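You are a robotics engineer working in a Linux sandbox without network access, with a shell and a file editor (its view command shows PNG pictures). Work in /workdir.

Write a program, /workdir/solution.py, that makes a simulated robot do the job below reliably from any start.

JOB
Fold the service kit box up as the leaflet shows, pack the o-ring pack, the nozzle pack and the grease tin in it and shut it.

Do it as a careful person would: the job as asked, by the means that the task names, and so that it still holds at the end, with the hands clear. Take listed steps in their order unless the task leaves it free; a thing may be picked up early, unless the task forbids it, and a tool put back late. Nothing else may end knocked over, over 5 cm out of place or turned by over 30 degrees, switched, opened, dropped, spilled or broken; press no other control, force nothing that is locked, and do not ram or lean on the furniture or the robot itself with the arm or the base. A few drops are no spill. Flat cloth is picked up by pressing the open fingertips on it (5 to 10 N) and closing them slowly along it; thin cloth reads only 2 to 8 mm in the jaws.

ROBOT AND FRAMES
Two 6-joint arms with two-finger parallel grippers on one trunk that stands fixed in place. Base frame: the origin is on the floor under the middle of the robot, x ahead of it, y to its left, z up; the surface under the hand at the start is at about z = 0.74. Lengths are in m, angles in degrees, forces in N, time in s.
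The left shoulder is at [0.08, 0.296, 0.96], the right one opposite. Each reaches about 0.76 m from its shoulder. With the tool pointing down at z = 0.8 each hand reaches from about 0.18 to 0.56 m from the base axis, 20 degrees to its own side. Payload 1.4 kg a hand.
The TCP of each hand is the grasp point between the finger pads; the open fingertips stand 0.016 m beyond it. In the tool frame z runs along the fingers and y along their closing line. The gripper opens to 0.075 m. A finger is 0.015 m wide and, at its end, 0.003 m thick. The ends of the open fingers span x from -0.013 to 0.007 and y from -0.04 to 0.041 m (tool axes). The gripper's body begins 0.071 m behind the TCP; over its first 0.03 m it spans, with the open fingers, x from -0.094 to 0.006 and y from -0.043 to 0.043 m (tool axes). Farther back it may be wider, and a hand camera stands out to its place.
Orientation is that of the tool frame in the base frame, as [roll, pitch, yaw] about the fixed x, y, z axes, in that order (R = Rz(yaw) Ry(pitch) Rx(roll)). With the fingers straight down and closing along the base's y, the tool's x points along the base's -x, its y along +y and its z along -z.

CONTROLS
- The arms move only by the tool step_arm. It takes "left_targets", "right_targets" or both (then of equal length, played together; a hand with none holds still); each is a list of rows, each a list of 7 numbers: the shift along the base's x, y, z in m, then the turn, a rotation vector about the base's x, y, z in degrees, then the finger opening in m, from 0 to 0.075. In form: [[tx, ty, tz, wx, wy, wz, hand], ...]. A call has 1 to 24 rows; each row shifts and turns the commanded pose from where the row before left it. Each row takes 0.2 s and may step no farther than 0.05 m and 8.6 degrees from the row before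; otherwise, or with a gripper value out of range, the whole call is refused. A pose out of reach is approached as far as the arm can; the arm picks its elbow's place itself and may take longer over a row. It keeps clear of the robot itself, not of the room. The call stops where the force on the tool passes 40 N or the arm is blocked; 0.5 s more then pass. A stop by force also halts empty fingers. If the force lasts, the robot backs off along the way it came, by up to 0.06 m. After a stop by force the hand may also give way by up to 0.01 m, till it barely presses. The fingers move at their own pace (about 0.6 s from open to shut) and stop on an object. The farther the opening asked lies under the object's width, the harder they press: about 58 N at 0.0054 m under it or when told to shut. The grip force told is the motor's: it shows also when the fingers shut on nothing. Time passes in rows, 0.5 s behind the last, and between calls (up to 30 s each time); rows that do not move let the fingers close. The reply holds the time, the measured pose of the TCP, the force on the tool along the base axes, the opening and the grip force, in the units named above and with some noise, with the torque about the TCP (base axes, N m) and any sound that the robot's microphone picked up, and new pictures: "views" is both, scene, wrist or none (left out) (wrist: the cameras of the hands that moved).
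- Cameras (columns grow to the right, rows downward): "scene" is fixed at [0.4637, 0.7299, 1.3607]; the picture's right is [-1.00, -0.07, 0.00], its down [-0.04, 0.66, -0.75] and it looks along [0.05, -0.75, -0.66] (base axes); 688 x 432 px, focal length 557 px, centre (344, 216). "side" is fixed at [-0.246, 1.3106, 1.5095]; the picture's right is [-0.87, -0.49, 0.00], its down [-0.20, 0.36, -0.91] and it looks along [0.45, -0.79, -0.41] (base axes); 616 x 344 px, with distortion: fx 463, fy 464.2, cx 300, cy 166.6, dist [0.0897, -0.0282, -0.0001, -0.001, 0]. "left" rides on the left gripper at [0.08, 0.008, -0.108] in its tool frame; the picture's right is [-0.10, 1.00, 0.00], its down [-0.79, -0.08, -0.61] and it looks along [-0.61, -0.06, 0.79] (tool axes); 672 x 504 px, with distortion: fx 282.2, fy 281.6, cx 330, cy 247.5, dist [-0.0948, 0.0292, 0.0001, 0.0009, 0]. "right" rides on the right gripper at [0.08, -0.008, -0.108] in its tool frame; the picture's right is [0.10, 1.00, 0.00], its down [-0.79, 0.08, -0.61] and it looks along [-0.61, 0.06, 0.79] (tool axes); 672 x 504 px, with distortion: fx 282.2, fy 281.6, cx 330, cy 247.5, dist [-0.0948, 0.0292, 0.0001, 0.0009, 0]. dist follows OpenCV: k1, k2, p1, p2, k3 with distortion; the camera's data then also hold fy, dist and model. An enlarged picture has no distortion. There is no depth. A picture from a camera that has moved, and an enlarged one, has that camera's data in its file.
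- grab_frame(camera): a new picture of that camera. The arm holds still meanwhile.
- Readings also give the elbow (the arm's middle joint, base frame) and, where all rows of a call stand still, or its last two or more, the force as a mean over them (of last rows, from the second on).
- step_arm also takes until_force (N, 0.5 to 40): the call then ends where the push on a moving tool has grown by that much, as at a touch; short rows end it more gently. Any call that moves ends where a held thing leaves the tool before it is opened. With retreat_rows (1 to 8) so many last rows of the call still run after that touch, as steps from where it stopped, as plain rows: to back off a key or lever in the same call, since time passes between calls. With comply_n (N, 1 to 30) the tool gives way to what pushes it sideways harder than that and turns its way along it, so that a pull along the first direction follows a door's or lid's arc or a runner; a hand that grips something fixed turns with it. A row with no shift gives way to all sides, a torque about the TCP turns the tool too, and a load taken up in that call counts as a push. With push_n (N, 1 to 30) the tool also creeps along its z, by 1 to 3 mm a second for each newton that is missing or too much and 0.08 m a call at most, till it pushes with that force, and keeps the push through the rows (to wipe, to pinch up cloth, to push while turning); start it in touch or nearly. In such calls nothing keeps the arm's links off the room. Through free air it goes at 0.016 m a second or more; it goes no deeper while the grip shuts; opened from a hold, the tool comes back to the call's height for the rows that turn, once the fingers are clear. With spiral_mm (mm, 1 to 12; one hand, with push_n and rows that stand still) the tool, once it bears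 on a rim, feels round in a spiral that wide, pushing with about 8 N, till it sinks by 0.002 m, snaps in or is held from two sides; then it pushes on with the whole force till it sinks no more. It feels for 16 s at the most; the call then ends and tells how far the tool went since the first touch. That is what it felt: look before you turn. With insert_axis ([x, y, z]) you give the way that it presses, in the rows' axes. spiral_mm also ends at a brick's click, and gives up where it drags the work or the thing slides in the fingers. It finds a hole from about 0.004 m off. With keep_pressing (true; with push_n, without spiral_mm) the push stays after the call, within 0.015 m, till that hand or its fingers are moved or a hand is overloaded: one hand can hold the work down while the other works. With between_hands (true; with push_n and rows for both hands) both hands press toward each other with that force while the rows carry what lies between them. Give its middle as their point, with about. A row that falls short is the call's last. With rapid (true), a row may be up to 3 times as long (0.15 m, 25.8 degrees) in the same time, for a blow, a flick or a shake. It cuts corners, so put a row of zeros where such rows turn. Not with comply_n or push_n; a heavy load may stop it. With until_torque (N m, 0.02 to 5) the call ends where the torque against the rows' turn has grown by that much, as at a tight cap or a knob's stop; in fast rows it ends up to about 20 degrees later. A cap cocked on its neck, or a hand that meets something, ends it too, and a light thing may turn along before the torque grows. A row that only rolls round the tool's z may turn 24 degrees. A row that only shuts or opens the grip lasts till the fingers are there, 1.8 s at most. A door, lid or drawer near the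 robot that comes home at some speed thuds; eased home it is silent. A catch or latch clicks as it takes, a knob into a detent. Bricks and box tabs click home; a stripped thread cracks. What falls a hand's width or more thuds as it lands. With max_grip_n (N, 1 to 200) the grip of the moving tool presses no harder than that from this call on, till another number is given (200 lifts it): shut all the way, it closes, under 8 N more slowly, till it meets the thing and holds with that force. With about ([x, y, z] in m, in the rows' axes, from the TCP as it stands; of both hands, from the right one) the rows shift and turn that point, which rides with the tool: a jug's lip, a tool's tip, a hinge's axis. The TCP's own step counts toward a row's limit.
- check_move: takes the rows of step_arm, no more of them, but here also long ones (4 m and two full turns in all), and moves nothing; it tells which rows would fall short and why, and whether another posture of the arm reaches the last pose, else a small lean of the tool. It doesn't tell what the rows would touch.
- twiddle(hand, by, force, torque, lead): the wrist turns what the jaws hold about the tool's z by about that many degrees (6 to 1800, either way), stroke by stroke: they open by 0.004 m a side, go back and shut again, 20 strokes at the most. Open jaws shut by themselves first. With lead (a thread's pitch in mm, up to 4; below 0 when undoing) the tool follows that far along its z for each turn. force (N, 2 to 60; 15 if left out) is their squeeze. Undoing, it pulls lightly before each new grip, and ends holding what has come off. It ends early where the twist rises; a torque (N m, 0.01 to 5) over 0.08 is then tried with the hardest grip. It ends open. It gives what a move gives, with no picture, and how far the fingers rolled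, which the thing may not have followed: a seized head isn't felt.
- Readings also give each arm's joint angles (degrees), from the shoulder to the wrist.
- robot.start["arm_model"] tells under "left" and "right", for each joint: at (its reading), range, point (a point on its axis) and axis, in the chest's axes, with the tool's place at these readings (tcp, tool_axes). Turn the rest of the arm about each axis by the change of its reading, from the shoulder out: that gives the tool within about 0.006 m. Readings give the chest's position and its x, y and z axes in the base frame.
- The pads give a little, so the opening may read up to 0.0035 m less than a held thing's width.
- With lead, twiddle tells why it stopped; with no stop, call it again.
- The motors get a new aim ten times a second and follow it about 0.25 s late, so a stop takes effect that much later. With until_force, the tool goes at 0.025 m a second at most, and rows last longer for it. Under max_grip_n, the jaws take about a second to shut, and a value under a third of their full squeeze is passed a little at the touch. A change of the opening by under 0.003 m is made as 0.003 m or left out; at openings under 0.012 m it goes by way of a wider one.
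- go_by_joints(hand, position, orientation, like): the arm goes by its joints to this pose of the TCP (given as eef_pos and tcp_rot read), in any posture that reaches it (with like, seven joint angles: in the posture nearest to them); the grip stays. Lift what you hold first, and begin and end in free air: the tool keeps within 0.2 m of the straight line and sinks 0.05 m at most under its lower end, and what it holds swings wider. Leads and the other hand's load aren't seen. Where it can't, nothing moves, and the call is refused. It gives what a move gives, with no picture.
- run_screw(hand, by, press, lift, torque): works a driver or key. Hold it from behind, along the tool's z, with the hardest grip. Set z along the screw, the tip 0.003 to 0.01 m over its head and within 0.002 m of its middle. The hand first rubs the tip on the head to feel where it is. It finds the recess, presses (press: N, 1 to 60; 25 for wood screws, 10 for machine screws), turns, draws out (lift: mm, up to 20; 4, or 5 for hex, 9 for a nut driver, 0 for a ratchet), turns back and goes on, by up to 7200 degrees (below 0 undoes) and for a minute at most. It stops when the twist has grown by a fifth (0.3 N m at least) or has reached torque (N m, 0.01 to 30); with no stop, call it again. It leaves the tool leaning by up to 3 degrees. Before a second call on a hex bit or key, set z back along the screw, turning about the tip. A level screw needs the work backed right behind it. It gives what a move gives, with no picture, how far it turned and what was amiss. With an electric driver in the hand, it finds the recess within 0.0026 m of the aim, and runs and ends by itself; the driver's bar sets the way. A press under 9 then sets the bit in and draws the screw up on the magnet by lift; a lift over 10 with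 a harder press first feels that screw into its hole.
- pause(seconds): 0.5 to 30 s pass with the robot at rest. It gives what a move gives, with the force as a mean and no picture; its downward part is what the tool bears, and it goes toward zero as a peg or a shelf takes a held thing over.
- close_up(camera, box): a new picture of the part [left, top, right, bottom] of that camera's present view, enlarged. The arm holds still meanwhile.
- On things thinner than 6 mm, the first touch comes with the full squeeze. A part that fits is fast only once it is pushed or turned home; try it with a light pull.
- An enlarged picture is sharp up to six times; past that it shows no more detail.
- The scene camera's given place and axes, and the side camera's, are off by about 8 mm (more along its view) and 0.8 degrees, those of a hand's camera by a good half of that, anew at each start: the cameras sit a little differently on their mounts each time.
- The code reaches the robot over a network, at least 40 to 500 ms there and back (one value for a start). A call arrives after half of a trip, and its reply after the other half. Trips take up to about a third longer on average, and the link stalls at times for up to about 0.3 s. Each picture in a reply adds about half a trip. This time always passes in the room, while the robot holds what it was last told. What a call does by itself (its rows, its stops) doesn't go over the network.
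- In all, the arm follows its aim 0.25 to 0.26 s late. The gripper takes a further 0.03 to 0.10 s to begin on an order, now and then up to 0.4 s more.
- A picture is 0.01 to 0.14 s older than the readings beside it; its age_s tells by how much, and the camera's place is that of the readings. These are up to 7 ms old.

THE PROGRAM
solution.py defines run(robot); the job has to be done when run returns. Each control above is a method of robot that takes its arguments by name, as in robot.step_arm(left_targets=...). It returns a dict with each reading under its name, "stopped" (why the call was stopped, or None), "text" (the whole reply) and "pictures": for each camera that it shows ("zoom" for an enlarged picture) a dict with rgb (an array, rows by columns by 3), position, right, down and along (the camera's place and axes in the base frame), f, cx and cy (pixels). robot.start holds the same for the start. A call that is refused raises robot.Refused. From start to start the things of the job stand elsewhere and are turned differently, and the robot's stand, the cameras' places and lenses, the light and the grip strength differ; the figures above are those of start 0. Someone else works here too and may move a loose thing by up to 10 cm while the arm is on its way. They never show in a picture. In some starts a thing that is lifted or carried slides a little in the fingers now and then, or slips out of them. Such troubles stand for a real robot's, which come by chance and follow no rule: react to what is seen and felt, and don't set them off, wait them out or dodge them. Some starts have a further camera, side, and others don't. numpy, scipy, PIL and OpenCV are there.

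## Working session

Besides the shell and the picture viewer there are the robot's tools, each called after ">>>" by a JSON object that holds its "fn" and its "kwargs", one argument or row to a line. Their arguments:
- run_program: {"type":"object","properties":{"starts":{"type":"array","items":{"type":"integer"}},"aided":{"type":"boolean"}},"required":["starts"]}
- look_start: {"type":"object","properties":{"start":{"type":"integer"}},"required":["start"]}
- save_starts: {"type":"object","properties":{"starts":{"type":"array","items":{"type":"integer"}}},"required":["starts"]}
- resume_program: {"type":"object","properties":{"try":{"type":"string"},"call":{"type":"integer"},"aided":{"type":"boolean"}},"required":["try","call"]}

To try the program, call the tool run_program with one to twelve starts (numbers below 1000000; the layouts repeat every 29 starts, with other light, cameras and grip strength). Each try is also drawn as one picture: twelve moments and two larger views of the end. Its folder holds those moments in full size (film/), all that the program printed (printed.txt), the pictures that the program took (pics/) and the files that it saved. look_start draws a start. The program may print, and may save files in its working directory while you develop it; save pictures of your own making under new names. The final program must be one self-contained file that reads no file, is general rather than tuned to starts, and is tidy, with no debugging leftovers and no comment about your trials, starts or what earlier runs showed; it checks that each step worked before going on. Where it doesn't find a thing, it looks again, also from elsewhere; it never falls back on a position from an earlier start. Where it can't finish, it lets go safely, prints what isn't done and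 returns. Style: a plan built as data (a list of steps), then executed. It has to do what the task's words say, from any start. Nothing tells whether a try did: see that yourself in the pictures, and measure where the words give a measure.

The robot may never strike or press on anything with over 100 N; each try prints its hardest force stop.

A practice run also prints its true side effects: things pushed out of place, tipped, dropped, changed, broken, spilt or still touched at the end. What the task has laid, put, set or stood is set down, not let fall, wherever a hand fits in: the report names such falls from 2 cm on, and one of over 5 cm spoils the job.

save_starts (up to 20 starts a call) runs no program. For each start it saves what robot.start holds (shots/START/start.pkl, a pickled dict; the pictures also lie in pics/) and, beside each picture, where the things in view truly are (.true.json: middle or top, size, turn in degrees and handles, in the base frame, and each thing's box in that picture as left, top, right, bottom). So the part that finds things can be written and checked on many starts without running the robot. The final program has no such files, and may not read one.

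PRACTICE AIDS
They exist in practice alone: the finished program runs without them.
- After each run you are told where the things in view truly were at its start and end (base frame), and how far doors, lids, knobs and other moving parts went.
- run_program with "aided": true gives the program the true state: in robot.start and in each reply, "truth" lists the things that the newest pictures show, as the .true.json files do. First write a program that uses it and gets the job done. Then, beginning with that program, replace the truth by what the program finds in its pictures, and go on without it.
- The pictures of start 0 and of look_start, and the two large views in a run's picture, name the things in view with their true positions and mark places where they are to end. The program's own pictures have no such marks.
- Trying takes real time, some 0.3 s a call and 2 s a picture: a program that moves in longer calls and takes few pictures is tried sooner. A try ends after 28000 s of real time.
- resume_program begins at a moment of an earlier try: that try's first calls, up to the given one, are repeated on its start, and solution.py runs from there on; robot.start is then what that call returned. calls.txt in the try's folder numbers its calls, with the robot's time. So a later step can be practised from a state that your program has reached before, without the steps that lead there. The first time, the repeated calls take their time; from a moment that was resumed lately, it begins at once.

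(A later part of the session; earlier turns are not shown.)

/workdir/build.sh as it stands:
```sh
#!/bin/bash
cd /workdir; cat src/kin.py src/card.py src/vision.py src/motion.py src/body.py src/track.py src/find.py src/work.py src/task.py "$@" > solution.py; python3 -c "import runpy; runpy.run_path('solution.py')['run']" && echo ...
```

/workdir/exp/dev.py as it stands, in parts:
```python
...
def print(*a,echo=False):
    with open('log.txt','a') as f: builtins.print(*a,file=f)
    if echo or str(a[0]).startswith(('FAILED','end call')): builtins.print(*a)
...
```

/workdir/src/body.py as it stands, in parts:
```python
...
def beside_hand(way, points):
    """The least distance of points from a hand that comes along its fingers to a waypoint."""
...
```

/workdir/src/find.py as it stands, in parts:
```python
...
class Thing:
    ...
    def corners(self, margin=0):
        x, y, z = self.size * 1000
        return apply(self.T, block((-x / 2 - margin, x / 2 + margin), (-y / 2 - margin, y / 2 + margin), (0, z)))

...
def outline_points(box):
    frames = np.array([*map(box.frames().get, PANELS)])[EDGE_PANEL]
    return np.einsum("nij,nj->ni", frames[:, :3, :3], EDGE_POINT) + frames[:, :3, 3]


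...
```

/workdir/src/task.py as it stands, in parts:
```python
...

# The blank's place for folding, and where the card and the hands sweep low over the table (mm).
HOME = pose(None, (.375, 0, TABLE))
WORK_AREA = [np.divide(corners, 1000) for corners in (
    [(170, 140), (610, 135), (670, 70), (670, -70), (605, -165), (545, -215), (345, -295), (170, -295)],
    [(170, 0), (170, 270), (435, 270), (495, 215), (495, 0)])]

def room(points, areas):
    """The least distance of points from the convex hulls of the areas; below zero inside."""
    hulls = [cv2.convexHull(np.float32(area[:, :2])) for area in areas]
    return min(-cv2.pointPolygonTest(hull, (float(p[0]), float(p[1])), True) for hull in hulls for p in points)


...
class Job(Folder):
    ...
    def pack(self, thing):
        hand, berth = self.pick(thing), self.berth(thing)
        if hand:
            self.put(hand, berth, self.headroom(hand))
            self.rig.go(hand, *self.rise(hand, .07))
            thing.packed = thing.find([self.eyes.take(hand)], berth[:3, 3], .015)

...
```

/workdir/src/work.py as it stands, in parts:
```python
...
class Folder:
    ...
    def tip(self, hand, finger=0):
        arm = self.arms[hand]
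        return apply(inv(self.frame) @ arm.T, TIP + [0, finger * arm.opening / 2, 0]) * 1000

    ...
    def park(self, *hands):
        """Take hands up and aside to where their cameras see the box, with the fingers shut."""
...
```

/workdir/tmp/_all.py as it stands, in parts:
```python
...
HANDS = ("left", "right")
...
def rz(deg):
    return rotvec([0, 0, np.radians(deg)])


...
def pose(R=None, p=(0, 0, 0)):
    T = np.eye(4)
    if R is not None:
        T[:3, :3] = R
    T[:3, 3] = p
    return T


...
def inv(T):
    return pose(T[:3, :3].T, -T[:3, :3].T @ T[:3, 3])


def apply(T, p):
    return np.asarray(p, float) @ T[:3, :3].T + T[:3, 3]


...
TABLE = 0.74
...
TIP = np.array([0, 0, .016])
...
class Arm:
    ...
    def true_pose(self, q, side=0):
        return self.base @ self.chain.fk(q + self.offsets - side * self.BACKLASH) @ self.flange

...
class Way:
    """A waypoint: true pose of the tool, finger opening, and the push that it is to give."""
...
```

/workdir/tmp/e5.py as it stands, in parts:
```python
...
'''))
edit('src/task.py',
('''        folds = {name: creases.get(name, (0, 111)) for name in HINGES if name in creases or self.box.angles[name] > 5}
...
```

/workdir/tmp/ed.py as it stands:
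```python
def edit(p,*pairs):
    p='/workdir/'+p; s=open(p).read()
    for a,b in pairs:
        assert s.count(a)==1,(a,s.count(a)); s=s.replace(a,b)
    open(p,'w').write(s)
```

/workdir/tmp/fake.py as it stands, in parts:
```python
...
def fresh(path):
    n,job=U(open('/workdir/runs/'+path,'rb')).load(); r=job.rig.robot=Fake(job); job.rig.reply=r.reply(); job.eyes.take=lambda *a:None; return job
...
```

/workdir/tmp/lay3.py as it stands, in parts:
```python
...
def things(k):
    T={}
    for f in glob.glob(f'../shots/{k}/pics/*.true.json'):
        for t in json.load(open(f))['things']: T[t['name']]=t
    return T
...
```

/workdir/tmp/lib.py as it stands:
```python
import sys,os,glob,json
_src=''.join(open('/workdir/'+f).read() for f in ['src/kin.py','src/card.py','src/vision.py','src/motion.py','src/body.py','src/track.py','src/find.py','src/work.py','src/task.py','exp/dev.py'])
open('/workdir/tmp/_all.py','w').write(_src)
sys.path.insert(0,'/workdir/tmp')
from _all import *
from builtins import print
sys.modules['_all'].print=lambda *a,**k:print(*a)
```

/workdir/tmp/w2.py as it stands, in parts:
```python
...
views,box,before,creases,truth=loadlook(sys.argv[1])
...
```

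```bash
cd /workdir/tmp; cat > f2.py <<'EOF'
from fake import *
from multiprocessing import Pool
def one(a):
    k,x,y,yaw=a
    job=fresh('068_start14/ck_19.pkl'); r=job.rig.robot
    for i,t in enumerate(job.things): t.T=pose(None,(2+i,2,TABLE))
    job.box.T=pose(rz(-90+(x%9-4)),(.36+(x%25-12)/1000,.025+(y%25-12)/1000,TABLE))
    t=job.things[k]; t.T=pose(rz(yaw),(x/1000,y/1000,TABLE)); out=''; card=outline_points(job.box)
    if room(t.corners(),[card])<0 or (room(t.corners(),WORK_AREA)<0 and x%4): return None
    try:
        for n in range(3):
            job.pack(t); job.park(*HANDS)
            if t.packed: break
        else: out='never '+str((t.T[:2,3]*1000).round())
    except Trouble as e: out='T '+str(e)[:60]
    gap=1; at=None
    for h,q,o in r.trace:
        T=job.arms[h].true_pose(q); tip=apply(inv(job.frame)@T,TIP)
        if abs(tip[0])>.07 or abs(tip[1])>.06:
            g=beside_hand(Way(T,o),card)
            if g<gap: gap,at=g,(tip*1000).round()
    return a,out,n,round(gap*1000),at,r.short,room(t.corners(),WORK_AREA)>0
rng=np.random.default_rng(0); cases=[]
for i in range(int(sys.argv[1])):
    k=rng.integers(3); cases.append((int(k),int(rng.uniform(200,690 if k else 640)),int(rng.uniform(-400,-90) if k else rng.uniform(60,340)),int(rng.uniform(0,180))))
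with Pool(2) as p: res=[r for r in p.map(one,cases) if r]
print(len(res),'of',len(cases),Counter(r[2] for r in res))
for r in sorted(res,key=lambda r:r[0][1]):
    if r[1] or r[3]<0 or r[5] or r[2]>1: print(*r[:6])
EOF
time python3 f2.py 300
```

```text
139 of 300 Counter({0: 74, 1: 65})
(1, 240, -196, 128)  1 -21 [-131. -208.   29.] []
(1, 544, -107, 22)  1 -50 [ 161. -165.    1.] []
(1, 564, -135, 25)  1 -35 [ 190. -175.    8.] []
(2, 592, -113, 47)  1 -35 [ 206. -160.    1.] []
(2, 592, -141, 137)  1 -26 [ 212. -179.   10.] []
(2, 603, -200, 38)  1 -21 [ 164. -240.    0.] []
(1, 612, -221, 92)  1 -17 [ 186. -242.   -4.] []
(2, 628, -108, 47)  1 -13 [ 234. -174.  -18.] []
(2, 658, -187, 66)  1 -13 [ 203. -246.   -8.] []
(2, 687, -133, 111)  1 -24 [ 192. -239.   -9.] []
real	0m25.237s
user	0m47.719s
sys	0m0.436s
```

```bash
cd /workdir/tmp; python3 - <<'EOF'
from ed import edit
edit('src/task.py',('''# The blank's place for folding, and where the card and the hands sweep low over the table (mm).''','''# The blank's place for folding; where the card and the hands sweep low over the table, and from
# where nothing can be fetched once the lid stands up (mm).'''),
('''    [(170, 0), (170, 270), (435, 270), (495, 215), (495, 0)])]''','''    [(170, 0), (170, 270), (435, 270), (495, 215), (495, 0)],
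    [(595, 0), (595, -450), (900, -450), (900, 0)])]'''))
EOF
python3 f2.py 300; time python3 f1.py 200
```

```text
109 of 300 Counter({0: 72, 1: 37})
(1, 240, -196, 128)  1 -21 [-131. -208.   29.] []
(1, 544, -107, 22)  1 -50 [ 161. -165.    1.] []
(1, 564, -135, 25)  1 -35 [ 190. -175.    8.] []
(2, 592, -113, 47)  1 -35 [ 206. -160.    1.] []
(2, 592, -141, 137)  1 -26 [ 212. -179.   10.] []
(1, 612, -221, 92)  1 -17 [ 186. -242.   -4.] []
(2, 628, -108, 47)  1 -13 [ 234. -174.  -18.] []
1 of 200
(2, 717, -106, 82, 1) T the right hand does not reach [ 0.707 -0.109  0.902] pack pick approach go move rows_along aims_along joints_for [] 99 0
real	0m21.753s
user	0m41.955s
sys	0m0.290s
```

```bash
cd /workdir; ./build.sh exp/dev.py; cat tmp/ex.sh
```

```text
built
#!/bin/bash
# unusual events of runs: ex.sh 068
for d in /workdir/runs/$1_start*; do echo "== ${d##*/}"; python3 - $d <<'PY'
import sys,re
step=None;n=0;out=[]
def flush():
    if out or n>1+need and not step.startswith('[2]'): print(' ',step[:34],f'x{n}',' | '.join(out)[:int(400)])
need=0
for l in open(sys.argv[1]+'/log.txt'):
    if l.startswith('['):
        if step: flush()
        step=l.split(' call')[0];n=0;out=[];need=0
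    elif l.startswith('  look'):
        n+=1
        if re.match(r'  look\d+x',l): out.append(l.split()[0]+' '+l.split()[3])
    elif l.startswith('  >'):
        need+=1
        if not l.startswith(('  > bring','  > make','  > clear')): out.append(l.strip()[:22])
    elif l.startswith('  call'):
        if 'click' in l and len(l)<50: continue
        out.append(re.sub(r"out of reach, approached as far as the arm can: row \d+|the commanded pose is now.*|\(1 is at the shoulder\)|['\[\]]|stopped in ",'',l.strip())[:105])
    elif l.startswith(('Trouble','FAILED')): out.append('T:'+l.strip().split(': ')[-1][:40])
flush()
PY
done
```

>>> {"fn": "run_program", "kwargs": {
  "starts": [1,3,4,6,9,10,13,14,15,16,17,18],
  "aided": true
}}

```text
start 1: the program ran to its end; ended at 1582 s after 781 calls; force stops 0; side effects: none; picture: runs/088_start1/film.png
truly, at the start (base frame, m): service kit box middle [0.411, -0.067, 0.741], turned -83.0 degrees; o-ring pack middle [0.479, 0.162, 0.749], turned -33.0 degrees; service kit box inside top [0.413, -0.067, 0.743], turned -83.0 degrees; nozzle pack middle [0.646, -0.277, 0.749], turned -135.0 degrees; grease tin middle [0.345, -0.276, 0.749], turned -153.0 degrees; service kit box right front ear middle [0.331, -0.187, 0.741], turned to -0.0 degrees (shut 90.0, open 0.0); service kit box right side middle [0.425, -0.176, 0.741], turned to 0.0 degrees (shut 90.0, open 0.0); service kit box left front ear middle [0.304, 0.029, 0.741], turned to -0.0 degrees (shut 90.0, open 0.0); service kit box wall top middle [0.294, -0.082, 0.741], turned to -0.0 degrees (shut 90.0, open 0.0); service kit box front wall middle [0.32, -0.079, 0.741], turned to -0.0 degrees (shut 90.0, open 0.0); service kit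 box inner wall middle [0.269, -0.085, 0.741], turned to 0.0 degrees (shut 90.0, open 0.0); service kit box left side middle [0.397, 0.041, 0.741], turned to 0.0 degrees (shut 90.0, open 0.0); service kit box right back ear middle [0.515, -0.164, 0.741], turned to 0.0 degrees (shut 90.0, open 0.0); service kit box back wall middle [0.502, -0.056, 0.741], turned to -0.0 degrees (shut 90.0, open 0.0); service kit box left back ear middle [0.488, 0.052, 0.741], turned to 0.0 degrees (shut 90.0, open 0.0); service kit box right lid wing middle [0.603, -0.142, 0.741], turned to 0.0 degrees (shut 90.0, open 0.0)
truly, at the end (base frame, m): service kit box middle [0.361, 0.021, 0.741], turned 179.0 degrees; o-ring pack middle [0.391, 0.044, 0.752], turned -2.0 degrees; service kit box inside top [0.36, 0.019, 0.743], turned 179.0 degrees; nozzle pack middle [0.38, -0.011, 0.752], turned 179.0 degrees; grease tin middle [0.312, 0.017, 0.752], turned -151.0 degrees; service kit box wall top middle [0.361, 0.087, 0.787], turned to 83.0 degrees (shut 90.0, open 0.0); service kit box right front ear middle [0.303, 0.087, 0.764], turned to 89.6 degrees (shut 90.0, open 0.0); service kit box front wall middle [0.361, 0.09, 0.764], turned to 89.4 degrees (shut 90.0, open 0.0); service kit box inner wall middle [0.361, 0.083, 0.765], turned to 96.0 degrees (shut 90.0, open 0.0); service kit box lid flap middle [0.361, 0.078, 0.767], turned to 86.2 degrees (shut 90.0, open 0.0); service kit box left front ear middle [0.419, 0.086, 0.764], turned to 89.6 degrees (shut 90.0, open 0.0); service kit box right side middle [0.274, 0.021, 0.764], turned to 89.5 degrees (shut 90.0, open 0.0); service kit box right lid wing middle [0.278, 0.017, 0.769], turned to 87.8 degrees (shut 90.0, open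 0.0); service kit box right back ear middle [0.299, -0.045, 0.764], turned to 89.3 degrees (shut 90.0, open 0.0); service kit box lid middle [0.36, 0.013, 0.786], turned to 93.4 degrees (shut 90.0, open 0.0); service kit box back wall middle [0.36, -0.05, 0.764], turned to 87.2 degrees (shut 90.0, open 0.0)
truly, parts that move: service kit box right front ear turns from 90 (shut) to 0 (open) degrees: -0 at the start, -6.8 to 157.3 on the way, 89.6 at the end; service kit box right side turns from 90 (shut) to 0 (open) degrees: 0 at the start, -0.1 to 139.5 on the way, 89.5 at the end; service kit box left front ear turns from 90 (shut) to 0 (open) degrees: -0 at the start, -6.7 to 158.2 on the way, 89.6 at the end; service kit box wall top turns from 90 (shut) to 0 (open) degrees: -0 at the start, -1.2 to 99.4 on the way, 83 at the end; service kit box front wall turns from 90 (shut) to 0 (open) degrees: -0 at the start, -0.3 to 90.6 on the way, 89.4 at the end; service kit box inner wall turns from 90 (shut) to 0 (open) degrees: 0 at the start, -0.8 to 107 on the way, 96 at the end; service kit box left side turns from 90 (shut) to 0 (open) degrees: 0 at the start, -0.1 to 139.5 on the way, 88.8 at the end; service kit box right back ear turns from 90 (shut) to 0 (open) degrees: 0 at the start, -7.1 to 150.1 on the way, 89.3 at the end
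end call 779 real1956

start 3: the program ran to its end; ended at 1677 s after 866 calls; force stops 0; side effects: none; picture: runs/088_start3/film.png
truly, at the start (base frame, m): service kit box middle [0.327, -0.046, 0.741], turned -109.0 degrees; o-ring pack middle [0.439, 0.233, 0.749], turned -180.0 degrees; service kit box inside top [0.329, -0.047, 0.743], turned -109.0 degrees; nozzle pack middle [0.336, -0.227, 0.749], turned -179.0 degrees; grease tin middle [0.62, -0.26, 0.749], turned -155.0 degrees; service kit box right back ear middle [0.378, -0.179, 0.741], turned to 0.0 degrees (shut 90.0, open 0.0); service kit box right side middle [0.292, -0.149, 0.741], turned to 0.0 degrees (shut 90.0, open 0.0); service kit box left front ear middle [0.274, 0.088, 0.741], turned to -0.0 degrees (shut 90.0, open 0.0); service kit box front wall middle [0.241, -0.016, 0.741], turned to -0.0 degrees (shut 90.0, open 0.0); service kit box wall top middle [0.216, -0.008, 0.741], turned to -0.0 degrees (shut 90.0, open 0.0); service kit box inner wall middle [0.192, 0.001, 0.741], turned to -0.0 degrees (shut 90.0, open 0.0); service kit box left side middle [0.363, 0.057, 0.741], turned to 0.0 degrees (shut 90.0, open 0.0); service kit box right lid wing middle [0.466, -0.199, 0.741], turned to 0.0 degrees (shut 90.0, open 0.0); service kit box right front ear middle [0.203, -0.118, 0.741], turned to -0.0 degrees (shut 90.0, open 0.0); service kit box back wall middle [0.414, -0.076, 0.741], turned to -0.0 degrees (shut 90.0, open 0.0); service kit box lid middle [0.496, -0.105, 0.741], turned to -0.0 degrees (shut 90.0, open 0.0)
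truly, at the end (base frame, m): service kit box middle [0.354, 0.032, 0.741], turned -180.0 degrees; o-ring pack middle [0.382, 0.058, 0.752], turned -180.0 degrees; service kit box inside top [0.354, 0.03, 0.743], turned -180.0 degrees; nozzle pack middle [0.376, 0.002, 0.752], turned -180.0 degrees; grease tin middle [0.306, 0.03, 0.752], turned -153.0 degrees; service kit box wall top middle [0.354, 0.098, 0.787], turned to 90.2 degrees (shut 90.0, open 0.0); service kit box right front ear middle [0.295, 0.097, 0.764], turned to 89.6 degrees (shut 90.0, open 0.0); service kit box front wall middle [0.354, 0.101, 0.764], turned to 89.3 degrees (shut 90.0, open 0.0); service kit box inner wall middle [0.354, 0.094, 0.764], turned to 88.9 degrees (shut 90.0, open 0.0); service kit box lid flap middle [0.354, 0.09, 0.762], turned to 87.6 degrees (shut 90.0, open 0.0); service kit box left front ear middle [0.412, 0.098, 0.764], turned to 89.6 degrees (shut 90.0, open 0.0); service kit box right side middle [0.267, 0.031, 0.764], turned to 89.4 degrees (shut 90.0, open 0.0); service kit box right lid wing middle [0.271, 0.028, 0.766], turned to 87.6 degrees (shut 90.0, open 0.0); service kit box right back ear middle [0.292, -0.034, 0.764], turned to 89.7 degrees (shut 90.0, open 0.0); service kit box lid middle [0.354, 0.027, 0.783], turned to 92.6 degrees (shut 90.0, open 0.0); service kit box back wall middle [0.354, -0.037, 0.764], turned to 90.3 degrees (shut 90.0, open 0.0)
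truly, parts that move: service kit box right back ear turns from 90 (shut) to 0 (open) degrees: 0 at the start, -6.8 to 150.2 on the way, 89.7 at the end; service kit box right side turns from 90 (shut) to 0 (open) degrees: 0 at the start, -0.1 to 139.2 on the way, 89.4 at the end; service kit box left front ear turns from 90 (shut) to 0 (open) degrees: -0 at the start, -6.7 to 158.6 on the way, 89.6 at the end; service kit box front wall turns from 90 (shut) to 0 (open) degrees: -0 at the start, -0.1 to 90.7 on the way, 89.3 at the end; service kit box wall top turns from 90 (shut) to 0 (open) degrees: -0 at the start, -1.2 to 110.3 on the way, 90.2 at the end; service kit box inner wall turns from 90 (shut) to 0 (open) degrees: -0 at the start, -0.8 to 108.1 on the way, 88.9 at the end; service kit box left side turns from 90 (shut) to 0 (open) degrees: 0 at the start, 0 to 139.3 on the way, 89.4 at the end; service kit box right lid wing turns from 90 (shut) to 0 (open) degrees: 0 at the start, 0 to 146.5 on the way, 87.6 at the end
end call 863 real2085

start 4: the program ran to its end; ended at 1366 s after 719 calls; force stops 0; side effects: none; picture: runs/088_start4/film.png
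truly, at the start (base frame, m): service kit box middle [0.285, -0.025, 0.741], turned -79.0 degrees; o-ring pack middle [0.301, 0.166, 0.749], turned 97.0 degrees; service kit box inside top [0.287, -0.025, 0.743], turned -79.0 degrees; nozzle pack middle [0.486, -0.181, 0.749], turned -114.0 degrees; grease tin middle [0.37, -0.257, 0.749], turned -2.0 degrees; service kit box left side middle [0.265, 0.082, 0.741], turned to 0.0 degrees (shut 90.0, open 0.0); service kit box right side middle [0.306, -0.132, 0.741], turned to 0.0 degrees (shut 90.0, open 0.0); service kit box left front ear middle [0.172, 0.064, 0.741], turned to -0.0 degrees (shut 90.0, open 0.0); service kit box left back ear middle [0.354, 0.099, 0.741], turned to 0.0 degrees (shut 90.0, open 0.0); service kit box right front ear middle [0.214, -0.15, 0.741], turned to -0.0 degrees (shut 90.0, open 0.0); service kit box front wall middle [0.195, -0.043, 0.741], turned to -0.0 degrees (shut 90.0, open 0.0); service kit box back wall middle [0.376, -0.008, 0.741], turned to -0.0 degrees (shut 90.0, open 0.0); service kit box wall top middle [0.17, -0.048, 0.741], turned to -0.0 degrees (shut 90.0, open 0.0); service kit box right back ear middle [0.396, -0.115, 0.741], turned to 0.0 degrees (shut 90.0, open 0.0); service kit box inner wall middle [0.145, -0.053, 0.741], turned to -0.0 degrees (shut 90.0, open 0.0); service kit box left lid wing middle [0.444, 0.107, 0.741], turned to 0.0 degrees (shut 90.0, open 0.0)
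truly, at the end (base frame, m): service kit box middle [0.392, 0.132, 0.741], turned -179.0 degrees; o-ring pack middle [0.507, 0.259, 0.749], turned -180.0 degrees; service kit box inside top [0.392, 0.13, 0.743], turned -179.0 degrees; nozzle pack middle [0.507, -0.274, 0.749], turned -179.0 degrees; grease tin middle [0.407, -0.315, 0.749], turned -3.0 degrees; service kit box right front ear middle [0.333, 0.197, 0.764], turned to 89.6 degrees (shut 90.0, open 0.0); service kit box lid flap middle [0.395, -0.103, 0.837], turned to -1.3 degrees (shut 90.0, open 0.0); service kit box wall top middle [0.391, 0.198, 0.787], turned to 85.7 degrees (shut 90.0, open 0.0); service kit box right side middle [0.305, 0.13, 0.764], turned to 89.1 degrees (shut 90.0, open 0.0); service kit box front wall middle [0.391, 0.201, 0.764], turned to 89.3 degrees (shut 90.0, open 0.0); service kit box inner wall middle [0.391, 0.194, 0.765], turned to 93.3 degrees (shut 90.0, open 0.0); service kit box right lid wing middle [0.296, -0.035, 0.798], turned to 0.7 degrees (shut 90.0, open 0.0); service kit box left front ear middle [0.449, 0.199, 0.764], turned to 89.6 degrees (shut 90.0, open 0.0); service kit box right back ear middle [0.332, 0.065, 0.764], turned to 89.7 degrees (shut 90.0, open 0.0); service kit box lid middle [0.394, -0.032, 0.797], turned to -0.9 degrees (shut 90.0, open 0.0); service kit box left side middle [0.479, 0.133, 0.764], turned to 89.1 degrees (shut 90.0, open 0.0)
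truly, parts that move: service kit box left side turns from 90 (shut) to 0 (open) degrees: 0 at the start, -0.1 to 139.3 on the way, 89.1 at the end; service kit box right side turns from 90 (shut) to 0 (open) degrees: 0 at the start, -0.1 to 139.1 on the way, 89.1 at the end; service kit box left front ear turns from 90 (shut) to 0 (open) degrees: -0 at the start, -6.7 to 158.6 on the way, 89.6 at the end; service kit box left back ear turns from 90 (shut) to 0 (open) degrees: 0 at the start, -6.8 to 151.7 on the way, 88 at the end; service kit box right front ear turns from 90 (shut) to 0 (open) degrees: -0 at the start, -6.7 to 155.2 on the way, 89.6 at the end; service kit box front wall turns from 90 (shut) to 0 (open) degrees: -0 at the start, -0.1 to 90.8 on the way, 89.3 at the end; service kit box back wall turns from 90 (shut) to 0 (open) degrees: -0 at the start, -0.9 to 31.8 on the way, 30.8 at the end; service kit box wall top turns from 90 (shut) to 0 (open) degrees: -0 at the start, -1.2 to 98.8 on the way, 85.7 at the end
FAILED fold the right wing cannot fold the right wing

start 6: the program ran to its end; ended at 1637 s after 812 calls; force stops 0; side effects: none; picture: runs/088_start6/film.png
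truly, at the start (base frame, m): service kit box middle [0.465, -0.056, 0.741], turned -77.0 degrees; o-ring pack middle [0.579, 0.168, 0.749], turned -129.0 degrees; service kit box inside top [0.467, -0.055, 0.743], turned -77.0 degrees; nozzle pack middle [0.683, -0.324, 0.749], turned 108.0 degrees; grease tin middle [0.598, -0.257, 0.749], turned 93.0 degrees; service kit box left front ear middle [0.349, 0.029, 0.741], turned to -0.0 degrees (shut 90.0, open 0.0); service kit box inner wall middle [0.326, -0.089, 0.741], turned to -0.0 degrees (shut 90.0, open 0.0); service kit box wall top middle [0.351, -0.083, 0.741], turned to -0.0 degrees (shut 90.0, open 0.0); service kit box right front ear middle [0.399, -0.184, 0.741], turned to -0.0 degrees (shut 90.0, open 0.0); service kit box front wall middle [0.376, -0.077, 0.741], turned to -0.0 degrees (shut 90.0, open 0.0); service kit box left side middle [0.44, 0.05, 0.741], turned to 0.0 degrees (shut 90.0, open 0.0); service kit box right side middle [0.491, -0.162, 0.741], turned to 0.0 degrees (shut 90.0, open 0.0); service kit box left back ear middle [0.529, 0.071, 0.741], turned to 0.0 degrees (shut 90.0, open 0.0); service kit box back wall middle [0.555, -0.035, 0.741], turned to -0.0 degrees (shut 90.0, open 0.0); service kit box right back ear middle [0.579, -0.141, 0.741], turned to 0.0 degrees (shut 90.0, open 0.0); service kit box left lid wing middle [0.619, 0.082, 0.741], turned to 0.0 degrees (shut 90.0, open 0.0)
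truly, at the end (base frame, m): service kit box middle [0.366, 0.023, 0.741], turned 179.0 degrees; o-ring pack middle [0.395, 0.047, 0.752], turned 179.0 degrees; service kit box inside top [0.366, 0.021, 0.743], turned 179.0 degrees; nozzle pack middle [0.387, -0.008, 0.752], turned 179.0 degrees; grease tin middle [0.316, 0.021, 0.752], turned 94.0 degrees; service kit box wall top middle [0.367, 0.089, 0.787], turned to 84.0 degrees (shut 90.0, open 0.0); service kit box right front ear middle [0.309, 0.09, 0.764], turned to 89.6 degrees (shut 90.0, open 0.0); service kit box front wall middle [0.367, 0.092, 0.764], turned to 89.4 degrees (shut 90.0, open 0.0); service kit box inner wall middle [0.367, 0.085, 0.765], turned to 95.0 degrees (shut 90.0, open 0.0); service kit box lid flap middle [0.367, 0.081, 0.762], turned to 87.1 degrees (shut 90.0, open 0.0); service kit box left front ear middle [0.425, 0.088, 0.764], turned to 89.6 degrees (shut 90.0, open 0.0); service kit box right side middle [0.279, 0.025, 0.764], turned to 89.5 degrees (shut 90.0, open 0.0); service kit box right lid wing middle [0.283, 0.021, 0.766], turned to 88.2 degrees (shut 90.0, open 0.0); service kit box right back ear middle [0.303, -0.042, 0.764], turned to 89.5 degrees (shut 90.0, open 0.0); service kit box lid middle [0.366, 0.018, 0.783], turned to 93.0 degrees (shut 90.0, open 0.0); service kit box back wall middle [0.364, -0.046, 0.764], turned to 89.7 degrees (shut 90.0, open 0.0)
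truly, parts that move: service kit box left front ear turns from 90 (shut) to 0 (open) degrees: -0 at the start, -8.1 to 150.4 on the way, 89.6 at the end; service kit box inner wall turns from 90 (shut) to 0 (open) degrees: -0 at the start, -1 to 110.9 on the way, 95 at the end; service kit box wall top turns from 90 (shut) to 0 (open) degrees: -0 at the start, -1.4 to 106.3 on the way, 84 at the end; service kit box right front ear turns from 90 (shut) to 0 (open) degrees: -0 at the start, -8.4 to 152.7 on the way, 89.6 at the end; service kit box front wall turns from 90 (shut) to 0 (open) degrees: -0 at the start, -1.8 to 90.8 on the way, 89.4 at the end; service kit box left side turns from 90 (shut) to 0 (open) degrees: 0 at the start, -0.1 to 140.1 on the way, 89.5 at the end; service kit box right side turns from 90 (shut) to 0 (open) degrees: 0 at the start, -0.1 to 140.3 on the way, 89.5 at the end; service kit box left back ear turns from 90 (shut) to 0 (open) degrees: 0 at the start, -8.4 to 151.6 on the way, 89.5 at the end
end call 809 real2144

start 9: the program ran to its end; ended at 1556 s after 803 calls; force stops 0; side effects: none; picture: runs/088_start9/film.png
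truly, at the start (base frame, m): service kit box middle [0.454, 0.074, 0.741], turned -61.0 degrees; o-ring pack middle [0.39, 0.275, 0.749], turned 121.0 degrees; service kit box inside top [0.455, 0.075, 0.743], turned -61.0 degrees; nozzle pack middle [0.442, -0.241, 0.749], turned -100.0 degrees; grease tin middle [0.608, -0.087, 0.749], turned -153.0 degrees; service kit box left front ear middle [0.319, 0.124, 0.741], turned to -0.0 degrees (shut 90.0, open 0.0); service kit box left side middle [0.401, 0.17, 0.741], turned to 0.0 degrees (shut 90.0, open 0.0); service kit box front wall middle [0.374, 0.03, 0.741], turned to -0.0 degrees (shut 90.0, open 0.0); service kit box wall top middle [0.351, 0.017, 0.741], turned to -0.0 degrees (shut 90.0, open 0.0); service kit box right front ear middle [0.424, -0.067, 0.741], turned to -0.0 degrees (shut 90.0, open 0.0); service kit box inner wall middle [0.329, 0.005, 0.741], turned to 0.0 degrees (shut 90.0, open 0.0); service kit box left back ear middle [0.481, 0.213, 0.741], turned to 0.0 degrees (shut 90.0, open 0.0); service kit box right side middle [0.507, -0.022, 0.741], turned to 0.0 degrees (shut 90.0, open 0.0); service kit box back wall middle [0.534, 0.118, 0.741], turned to -0.0 degrees (shut 90.0, open 0.0); service kit box left lid wing middle [0.565, 0.248, 0.741], turned to 0.0 degrees (shut 90.0, open 0.0); service kit box right back ear middle [0.586, 0.022, 0.741], turned to 0.0 degrees (shut 90.0, open 0.0)
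truly, at the end (base frame, m): service kit box middle [0.368, 0.037, 0.741], turned -179.0 degrees; o-ring pack middle [0.394, 0.062, 0.752], turned 180.0 degrees; service kit box inside top [0.368, 0.035, 0.743], turned -179.0 degrees; nozzle pack middle [0.394, 0.007, 0.752], turned -178.0 degrees; grease tin middle [0.323, 0.032, 0.752], turned -153.0 degrees; service kit box wall top middle [0.367, 0.103, 0.787], turned to 81.4 degrees (shut 90.0, open 0.0); service kit box right front ear middle [0.309, 0.101, 0.764], turned to 89.6 degrees (shut 90.0, open 0.0); service kit box front wall middle [0.367, 0.106, 0.764], turned to 89.4 degrees (shut 90.0, open 0.0); service kit box inner wall middle [0.367, 0.099, 0.765], turned to 97.6 degrees (shut 90.0, open 0.0); service kit box lid flap middle [0.367, 0.094, 0.762], turned to 84.5 degrees (shut 90.0, open 0.0); service kit box left front ear middle [0.425, 0.104, 0.764], turned to 89.6 degrees (shut 90.0, open 0.0); service kit box right back ear middle [0.308, -0.03, 0.764], turned to 90.6 degrees (shut 90.0, open 0.0); service kit box right side middle [0.281, 0.035, 0.764], turned to 89.7 degrees (shut 90.0, open 0.0); service kit box right lid wing middle [0.285, 0.03, 0.766], turned to 87.6 degrees (shut 90.0, open 0.0); service kit box lid middle [0.368, 0.03, 0.783], turned to 95.1 degrees (shut 90.0, open 0.0); service kit box back wall middle [0.369, -0.033, 0.764], turned to 87.6 degrees (shut 90.0, open 0.0)
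truly, parts that move: service kit box left front ear turns from 90 (shut) to 0 (open) degrees: -0 at the start, -7.6 to 156.7 on the way, 89.6 at the end; service kit box left side turns from 90 (shut) to 0 (open) degrees: 0 at the start, -0.1 to 139.9 on the way, 88.8 at the end; service kit box front wall turns from 90 (shut) to 0 (open) degrees: -0 at the start, -0.6 to 90.7 on the way, 89.4 at the end; service kit box wall top turns from 90 (shut) to 0 (open) degrees: -0 at the start, -1.6 to 98.9 on the way, 81.4 at the end; service kit box right front ear turns from 90 (shut) to 0 (open) degrees: -0 at the start, -7.6 to 154.5 on the way, 89.6 at the end; service kit box inner wall turns from 90 (shut) to 0 (open) degrees: 0 at the start, -1.2 to 110.7 on the way, 97.6 at the end; service kit box left back ear turns from 90 (shut) to 0 (open) degrees: 0 at the start, -7.9 to 152 on the way, 90.5 at the end; service kit box right side turns from 90 (shut) to 0 (open) degrees: 0 at the start, -0.1 to 139.9 on the way, 89.7 at the end
end call 800 real1931

start 10: the program ran to its end; ended at 1543 s after 803 calls; force stops 0; side effects: none; picture: runs/088_start10/film.png
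truly, at the start (base frame, m): service kit box middle [0.311, 0.046, 0.741], turned -85.0 degrees; o-ring pack middle [0.32, 0.302, 0.749], turned 101.0 degrees; service kit box inside top [0.313, 0.046, 0.743], turned -85.0 degrees; nozzle pack middle [0.584, -0.092, 0.749], turned -125.0 degrees; grease tin middle [0.448, -0.156, 0.749], turned -160.0 degrees; adjusting knob middle [0.405, -0.47, 0.853], turned -90.0 degrees; service kit box left back ear middle [0.392, 0.163, 0.741], turned to 0.0 degrees (shut 90.0, open 0.0); service kit box left side middle [0.301, 0.155, 0.741], turned to 0.0 degrees (shut 90.0, open 0.0); service kit box left lid wing middle [0.483, 0.161, 0.741], turned to 0.0 degrees (shut 90.0, open 0.0); service kit box left front ear middle [0.207, 0.146, 0.741], turned to -0.0 degrees (shut 90.0, open 0.0); service kit box back wall middle [0.403, 0.054, 0.741], turned to -0.0 degrees (shut 90.0, open 0.0); scrap dish middle [0.285, -0.62, 0.752], turned -90.0 degrees; service kit box lid middle [0.489, 0.062, 0.741], turned to -0.0 degrees (shut 90.0, open 0.0); new piston middle [0.445, -0.605, 0.79], turned -90.0 degrees; service kit box front wall middle [0.22, 0.037, 0.741], turned to -0.0 degrees (shut 90.0, open 0.0); service kit box wall top middle [0.194, 0.035, 0.741], turned to -0.0 degrees (shut 90.0, open 0.0)
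truly, at the end (base frame, m): service kit box middle [0.355, 0.023, 0.741], turned -180.0 degrees; o-ring pack middle [0.384, 0.048, 0.752], turned 179.0 degrees; service kit box inside top [0.355, 0.021, 0.743], turned -180.0 degrees; nozzle pack middle [0.379, -0.01, 0.752], turned -180.0 degrees; grease tin middle [0.304, 0.017, 0.752], turned -159.0 degrees; service kit box wall top middle [0.355, 0.089, 0.787], turned to 89.3 degrees (shut 90.0, open 0.0); service kit box right front ear middle [0.297, 0.088, 0.764], turned to 89.6 degrees (shut 90.0, open 0.0); service kit box front wall middle [0.355, 0.092, 0.764], turned to 89.3 degrees (shut 90.0, open 0.0); service kit box inner wall middle [0.355, 0.085, 0.764], turned to 89.8 degrees (shut 90.0, open 0.0); service kit box lid flap middle [0.355, 0.08, 0.768], turned to 86.4 degrees (shut 90.0, open 0.0); adjusting knob middle [0.405, -0.47, 0.853], turned -90.0 degrees; service kit box left front ear middle [0.413, 0.089, 0.764], turned to 89.6 degrees (shut 90.0, open 0.0); service kit box right back ear middle [0.294, -0.044, 0.764], turned to 89.3 degrees (shut 90.0, open 0.0); service kit box right lid wing middle [0.273, 0.018, 0.769], turned to 88.2 degrees (shut 90.0, open 0.0); service kit box right side middle [0.269, 0.022, 0.764], turned to 89.5 degrees (shut 90.0, open 0.0); service kit box lid middle [0.355, 0.015, 0.786], turned to 93.1 degrees (shut 90.0, open 0.0)
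truly, parts that move: service kit box left back ear turns from 90 (shut) to 0 (open) degrees: 0 at the start, -7 to 154 on the way, 89.3 at the end; service kit box left side turns from 90 (shut) to 0 (open) degrees: 0 at the start, -0.1 to 139.5 on the way, 89.1 at the end; service kit box left lid wing turns from 90 (shut) to 0 (open) degrees: 0 at the start, 0 to 146.9 on the way, 87.6 at the end; service kit box left front ear turns from 90 (shut) to 0 (open) degrees: -0 at the start, -6.7 to 158.2 on the way, 89.6 at the end; service kit box back wall turns from 90 (shut) to 0 (open) degrees: -0 at the start, -0.8 to 90.6 on the way, 87.2 at the end; service kit box lid turns from 90 (shut) to 0 (open) degrees: -0 at the start, -0.8 to 93.1 on the way, 93.1 at the end; service kit box front wall turns from 90 (shut) to 0 (open) degrees: -0 at the start, -0.1 to 90.7 on the way, 89.3 at the end; service kit box wall top turns from 90 (shut) to 0 (open) degrees: -0 at the start, -1.6 to 109.5 on the way, 89.3 at the end
end call 800 real2023

start 13: the program ran to its end; ended at 1639 s after 863 calls; force stops 2, the hardest at 40 N; side effects: none; picture: runs/088_start13/film.png
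truly, at the start (base frame, m): service kit box middle [0.378, -0.095, 0.741], turned -67.0 degrees; o-ring pack middle [0.3, 0.073, 0.749], turned 3.0 degrees; service kit box inside top [0.379, -0.094, 0.743], turned -67.0 degrees; nozzle pack middle [0.654, -0.296, 0.749], turned -116.0 degrees; grease tin middle [0.498, -0.255, 0.749], turned -84.0 degrees; service kit box right front ear middle [0.334, -0.232, 0.741], turned to -0.0 degrees (shut 90.0, open 0.0); service kit box left front ear middle [0.248, -0.032, 0.741], turned to -0.0 degrees (shut 90.0, open 0.0); service kit box left side middle [0.334, 0.006, 0.741], turned to 0.0 degrees (shut 90.0, open 0.0); service kit box wall top middle [0.27, -0.141, 0.741], turned to -0.0 degrees (shut 90.0, open 0.0); service kit box inner wall middle [0.246, -0.151, 0.741], turned to 0.0 degrees (shut 90.0, open 0.0); service kit box front wall middle [0.293, -0.131, 0.741], turned to -0.0 degrees (shut 90.0, open 0.0); service kit box right side middle [0.421, -0.195, 0.741], turned to 0.0 degrees (shut 90.0, open 0.0); service kit box left back ear middle [0.418, 0.042, 0.741], turned to 0.0 degrees (shut 90.0, open 0.0); service kit box back wall middle [0.462, -0.058, 0.741], turned to -0.0 degrees (shut 90.0, open 0.0); service kit box right back ear middle [0.505, -0.158, 0.741], turned to 0.0 degrees (shut 90.0, open 0.0); service kit box left lid wing middle [0.505, 0.068, 0.741], turned to 0.0 degrees (shut 90.0, open 0.0)
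truly, at the end (base frame, m): service kit box middle [0.408, 0.061, 0.741], turned -180.0 degrees; o-ring pack middle [0.52, 0.263, 0.749], turned 1.0 degrees; service kit box inside top [0.408, 0.059, 0.743], turned -180.0 degrees; nozzle pack middle [0.481, -0.325, 0.749], turned -116.0 degrees; grease tin middle [0.395, -0.325, 0.749], turned -130.0 degrees; service kit box right front ear middle [0.337, 0.118, 0.773], turned to 106.0 degrees (shut 90.0, open 0.0); service kit box wall top middle [0.407, 0.156, 0.777], turned to 107.1 degrees (shut 90.0, open 0.0); service kit box right lid wing middle [0.31, -0.121, 0.742], turned to 0.5 degrees (shut 90.0, open 0.0); service kit box lid flap middle [0.409, -0.2, 0.741], turned to 0.0 degrees (shut 90.0, open 0.0); service kit box front wall middle [0.407, 0.145, 0.759], turned to 49.3 degrees (shut 90.0, open 0.0); service kit box inner wall middle [0.407, 0.139, 0.761], turned to 74.1 degrees (shut 90.0, open 0.0); service kit box right side middle [0.312, 0.06, 0.762], turned to 67.0 degrees (shut 90.0, open 0.0); service kit box lid middle [0.408, -0.118, 0.742], turned to -0.1 degrees (shut 90.0, open 0.0); service kit box left front ear middle [0.475, 0.115, 0.77], turned to 113.5 degrees (shut 90.0, open 0.0); service kit box right back ear middle [0.336, -0.006, 0.772], turned to 88.9 degrees (shut 90.0, open 0.0); folded work t-shirt middle [0.429, 0.453, 0.769], turned -89.0 degrees
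truly, parts that move: service kit box right front ear turns from 90 (shut) to 0 (open) degrees: -0 at the start, -7.5 to 157.4 on the way, 106 at the end; service kit box left front ear turns from 90 (shut) to 0 (open) degrees: -0 at the start, -7.3 to 160.4 on the way, 113.5 at the end; service kit box left side turns from 90 (shut) to 0 (open) degrees: 0 at the start, -0.1 to 139.8 on the way, 74.2 at the end; service kit box wall top turns from 90 (shut) to 0 (open) degrees: -0 at the start, -1 to 158 on the way, 107.1 at the end; service kit box inner wall turns from 90 (shut) to 0 (open) degrees: 0 at the start, -6.4 to 97.1 on the way, 74.1 at the end; service kit box front wall turns from 90 (shut) to 0 (open) degrees: -0 at the start, -0.4 to 89.8 on the way, 49.3 at the end; service kit box right side turns from 90 (shut) to 0 (open) degrees: 0 at the start, -0.1 to 139.8 on the way, 67 at the end; service kit box left back ear turns from 90 (shut) to 0 (open) degrees: 0 at the start, -7.6 to 152.8 on the way, 91.4 at the end
FAILED lock the front wall cannot lock the front wall

start 14: the program ran to its end; ended at 1484 s after 817 calls; force stops 0; side effects: none; picture: runs/088_start14/film.png
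truly, at the start (base frame, m): service kit box middle [0.443, -0.069, 0.741], turned -108.0 degrees; o-ring pack middle [0.455, 0.178, 0.749], turned -171.0 degrees; service kit box inside top [0.444, -0.069, 0.743], turned -108.0 degrees; nozzle pack middle [0.57, -0.302, 0.749], turned -116.0 degrees; grease tin middle [0.326, -0.244, 0.749], turned -152.0 degrees; service kit box right front ear middle [0.319, -0.144, 0.741], turned to -0.0 degrees (shut 90.0, open 0.0); service kit box right side middle [0.409, -0.173, 0.741], turned to 0.0 degrees (shut 90.0, open 0.0); service kit box inner wall middle [0.307, -0.025, 0.741], turned to 0.0 degrees (shut 90.0, open 0.0); service kit box wall top middle [0.331, -0.033, 0.741], turned to -0.0 degrees (shut 90.0, open 0.0); service kit box left front ear middle [0.387, 0.064, 0.741], turned to -0.0 degrees (shut 90.0, open 0.0); service kit box front wall middle [0.355, -0.041, 0.741], turned to -0.0 degrees (shut 90.0, open 0.0); service kit box right back ear middle [0.496, -0.201, 0.741], turned to 0.0 degrees (shut 90.0, open 0.0); service kit box left side middle [0.476, 0.035, 0.741], turned to 0.0 degrees (shut 90.0, open 0.0); service kit box back wall middle [0.53, -0.097, 0.741], turned to -0.0 degrees (shut 90.0, open 0.0); service kit box right lid wing middle [0.585, -0.219, 0.741], turned to 0.0 degrees (shut 90.0, open 0.0); service kit box lid middle [0.612, -0.124, 0.741], turned to -0.0 degrees (shut 90.0, open 0.0)
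truly, at the end (base frame, m): service kit box middle [0.359, 0.036, 0.741], turned -178.0 degrees; o-ring pack middle [0.391, 0.062, 0.752], turned -179.0 degrees; service kit box inside top [0.359, 0.035, 0.743], turned -178.0 degrees; nozzle pack middle [0.381, 0.009, 0.752], turned 2.0 degrees; grease tin middle [0.311, 0.034, 0.752], turned -148.0 degrees; service kit box wall top middle [0.357, 0.102, 0.787], turned to 81.9 degrees (shut 90.0, open 0.0); service kit box right front ear middle [0.299, 0.1, 0.764], turned to 89.6 degrees (shut 90.0, open 0.0); service kit box front wall middle [0.357, 0.106, 0.764], turned to 89.4 degrees (shut 90.0, open 0.0); service kit box inner wall middle [0.358, 0.098, 0.765], turned to 97.1 degrees (shut 90.0, open 0.0); service kit box lid flap middle [0.358, 0.094, 0.763], turned to 84.9 degrees (shut 90.0, open 0.0); service kit box left front ear middle [0.415, 0.104, 0.764], turned to 89.6 degrees (shut 90.0, open 0.0); service kit box right back ear middle [0.3, -0.031, 0.764], turned to 90.5 degrees (shut 90.0, open 0.0); service kit box right side middle [0.273, 0.034, 0.764], turned to 89.6 degrees (shut 90.0, open 0.0); service kit box right lid wing middle [0.277, 0.029, 0.767], turned to 87.8 degrees (shut 90.0, open 0.0); service kit box lid middle [0.36, 0.03, 0.784], turned to 94.8 degrees (shut 90.0, open 0.0); service kit box back wall middle [0.362, -0.034, 0.764], turned to 87.7 degrees (shut 90.0, open 0.0)
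truly, parts that move: service kit box right front ear turns from 90 (shut) to 0 (open) degrees: -0 at the start, -7 to 155.4 on the way, 89.6 at the end; service kit box right side turns from 90 (shut) to 0 (open) degrees: 0 at the start, -0.1 to 139.6 on the way, 89.6 at the end; service kit box inner wall turns from 90 (shut) to 0 (open) degrees: 0 at the start, -0.9 to 112.6 on the way, 97.1 at the end; service kit box wall top turns from 90 (shut) to 0 (open) degrees: -0 at the start, -1.4 to 99 on the way, 81.9 at the end; service kit box left front ear turns from 90 (shut) to 0 (open) degrees: -0 at the start, -7.3 to 158.8 on the way, 89.6 at the end; service kit box front wall turns from 90 (shut) to 0 (open) degrees: -0 at the start, -0.1 to 90.7 on the way, 89.4 at the end; service kit box right back ear turns from 90 (shut) to 0 (open) degrees: 0 at the start, -7.3 to 150.7 on the way, 90.5 at the end; service kit box left side turns from 90 (shut) to 0 (open) degrees: 0 at the start, 0 to 139.8 on the way, 89.6 at the end
end call 814 real1982

start 15: the program ran to its end; ended at 1462 s after 748 calls; force stops 0; side effects: none; picture: runs/088_start15/film.png
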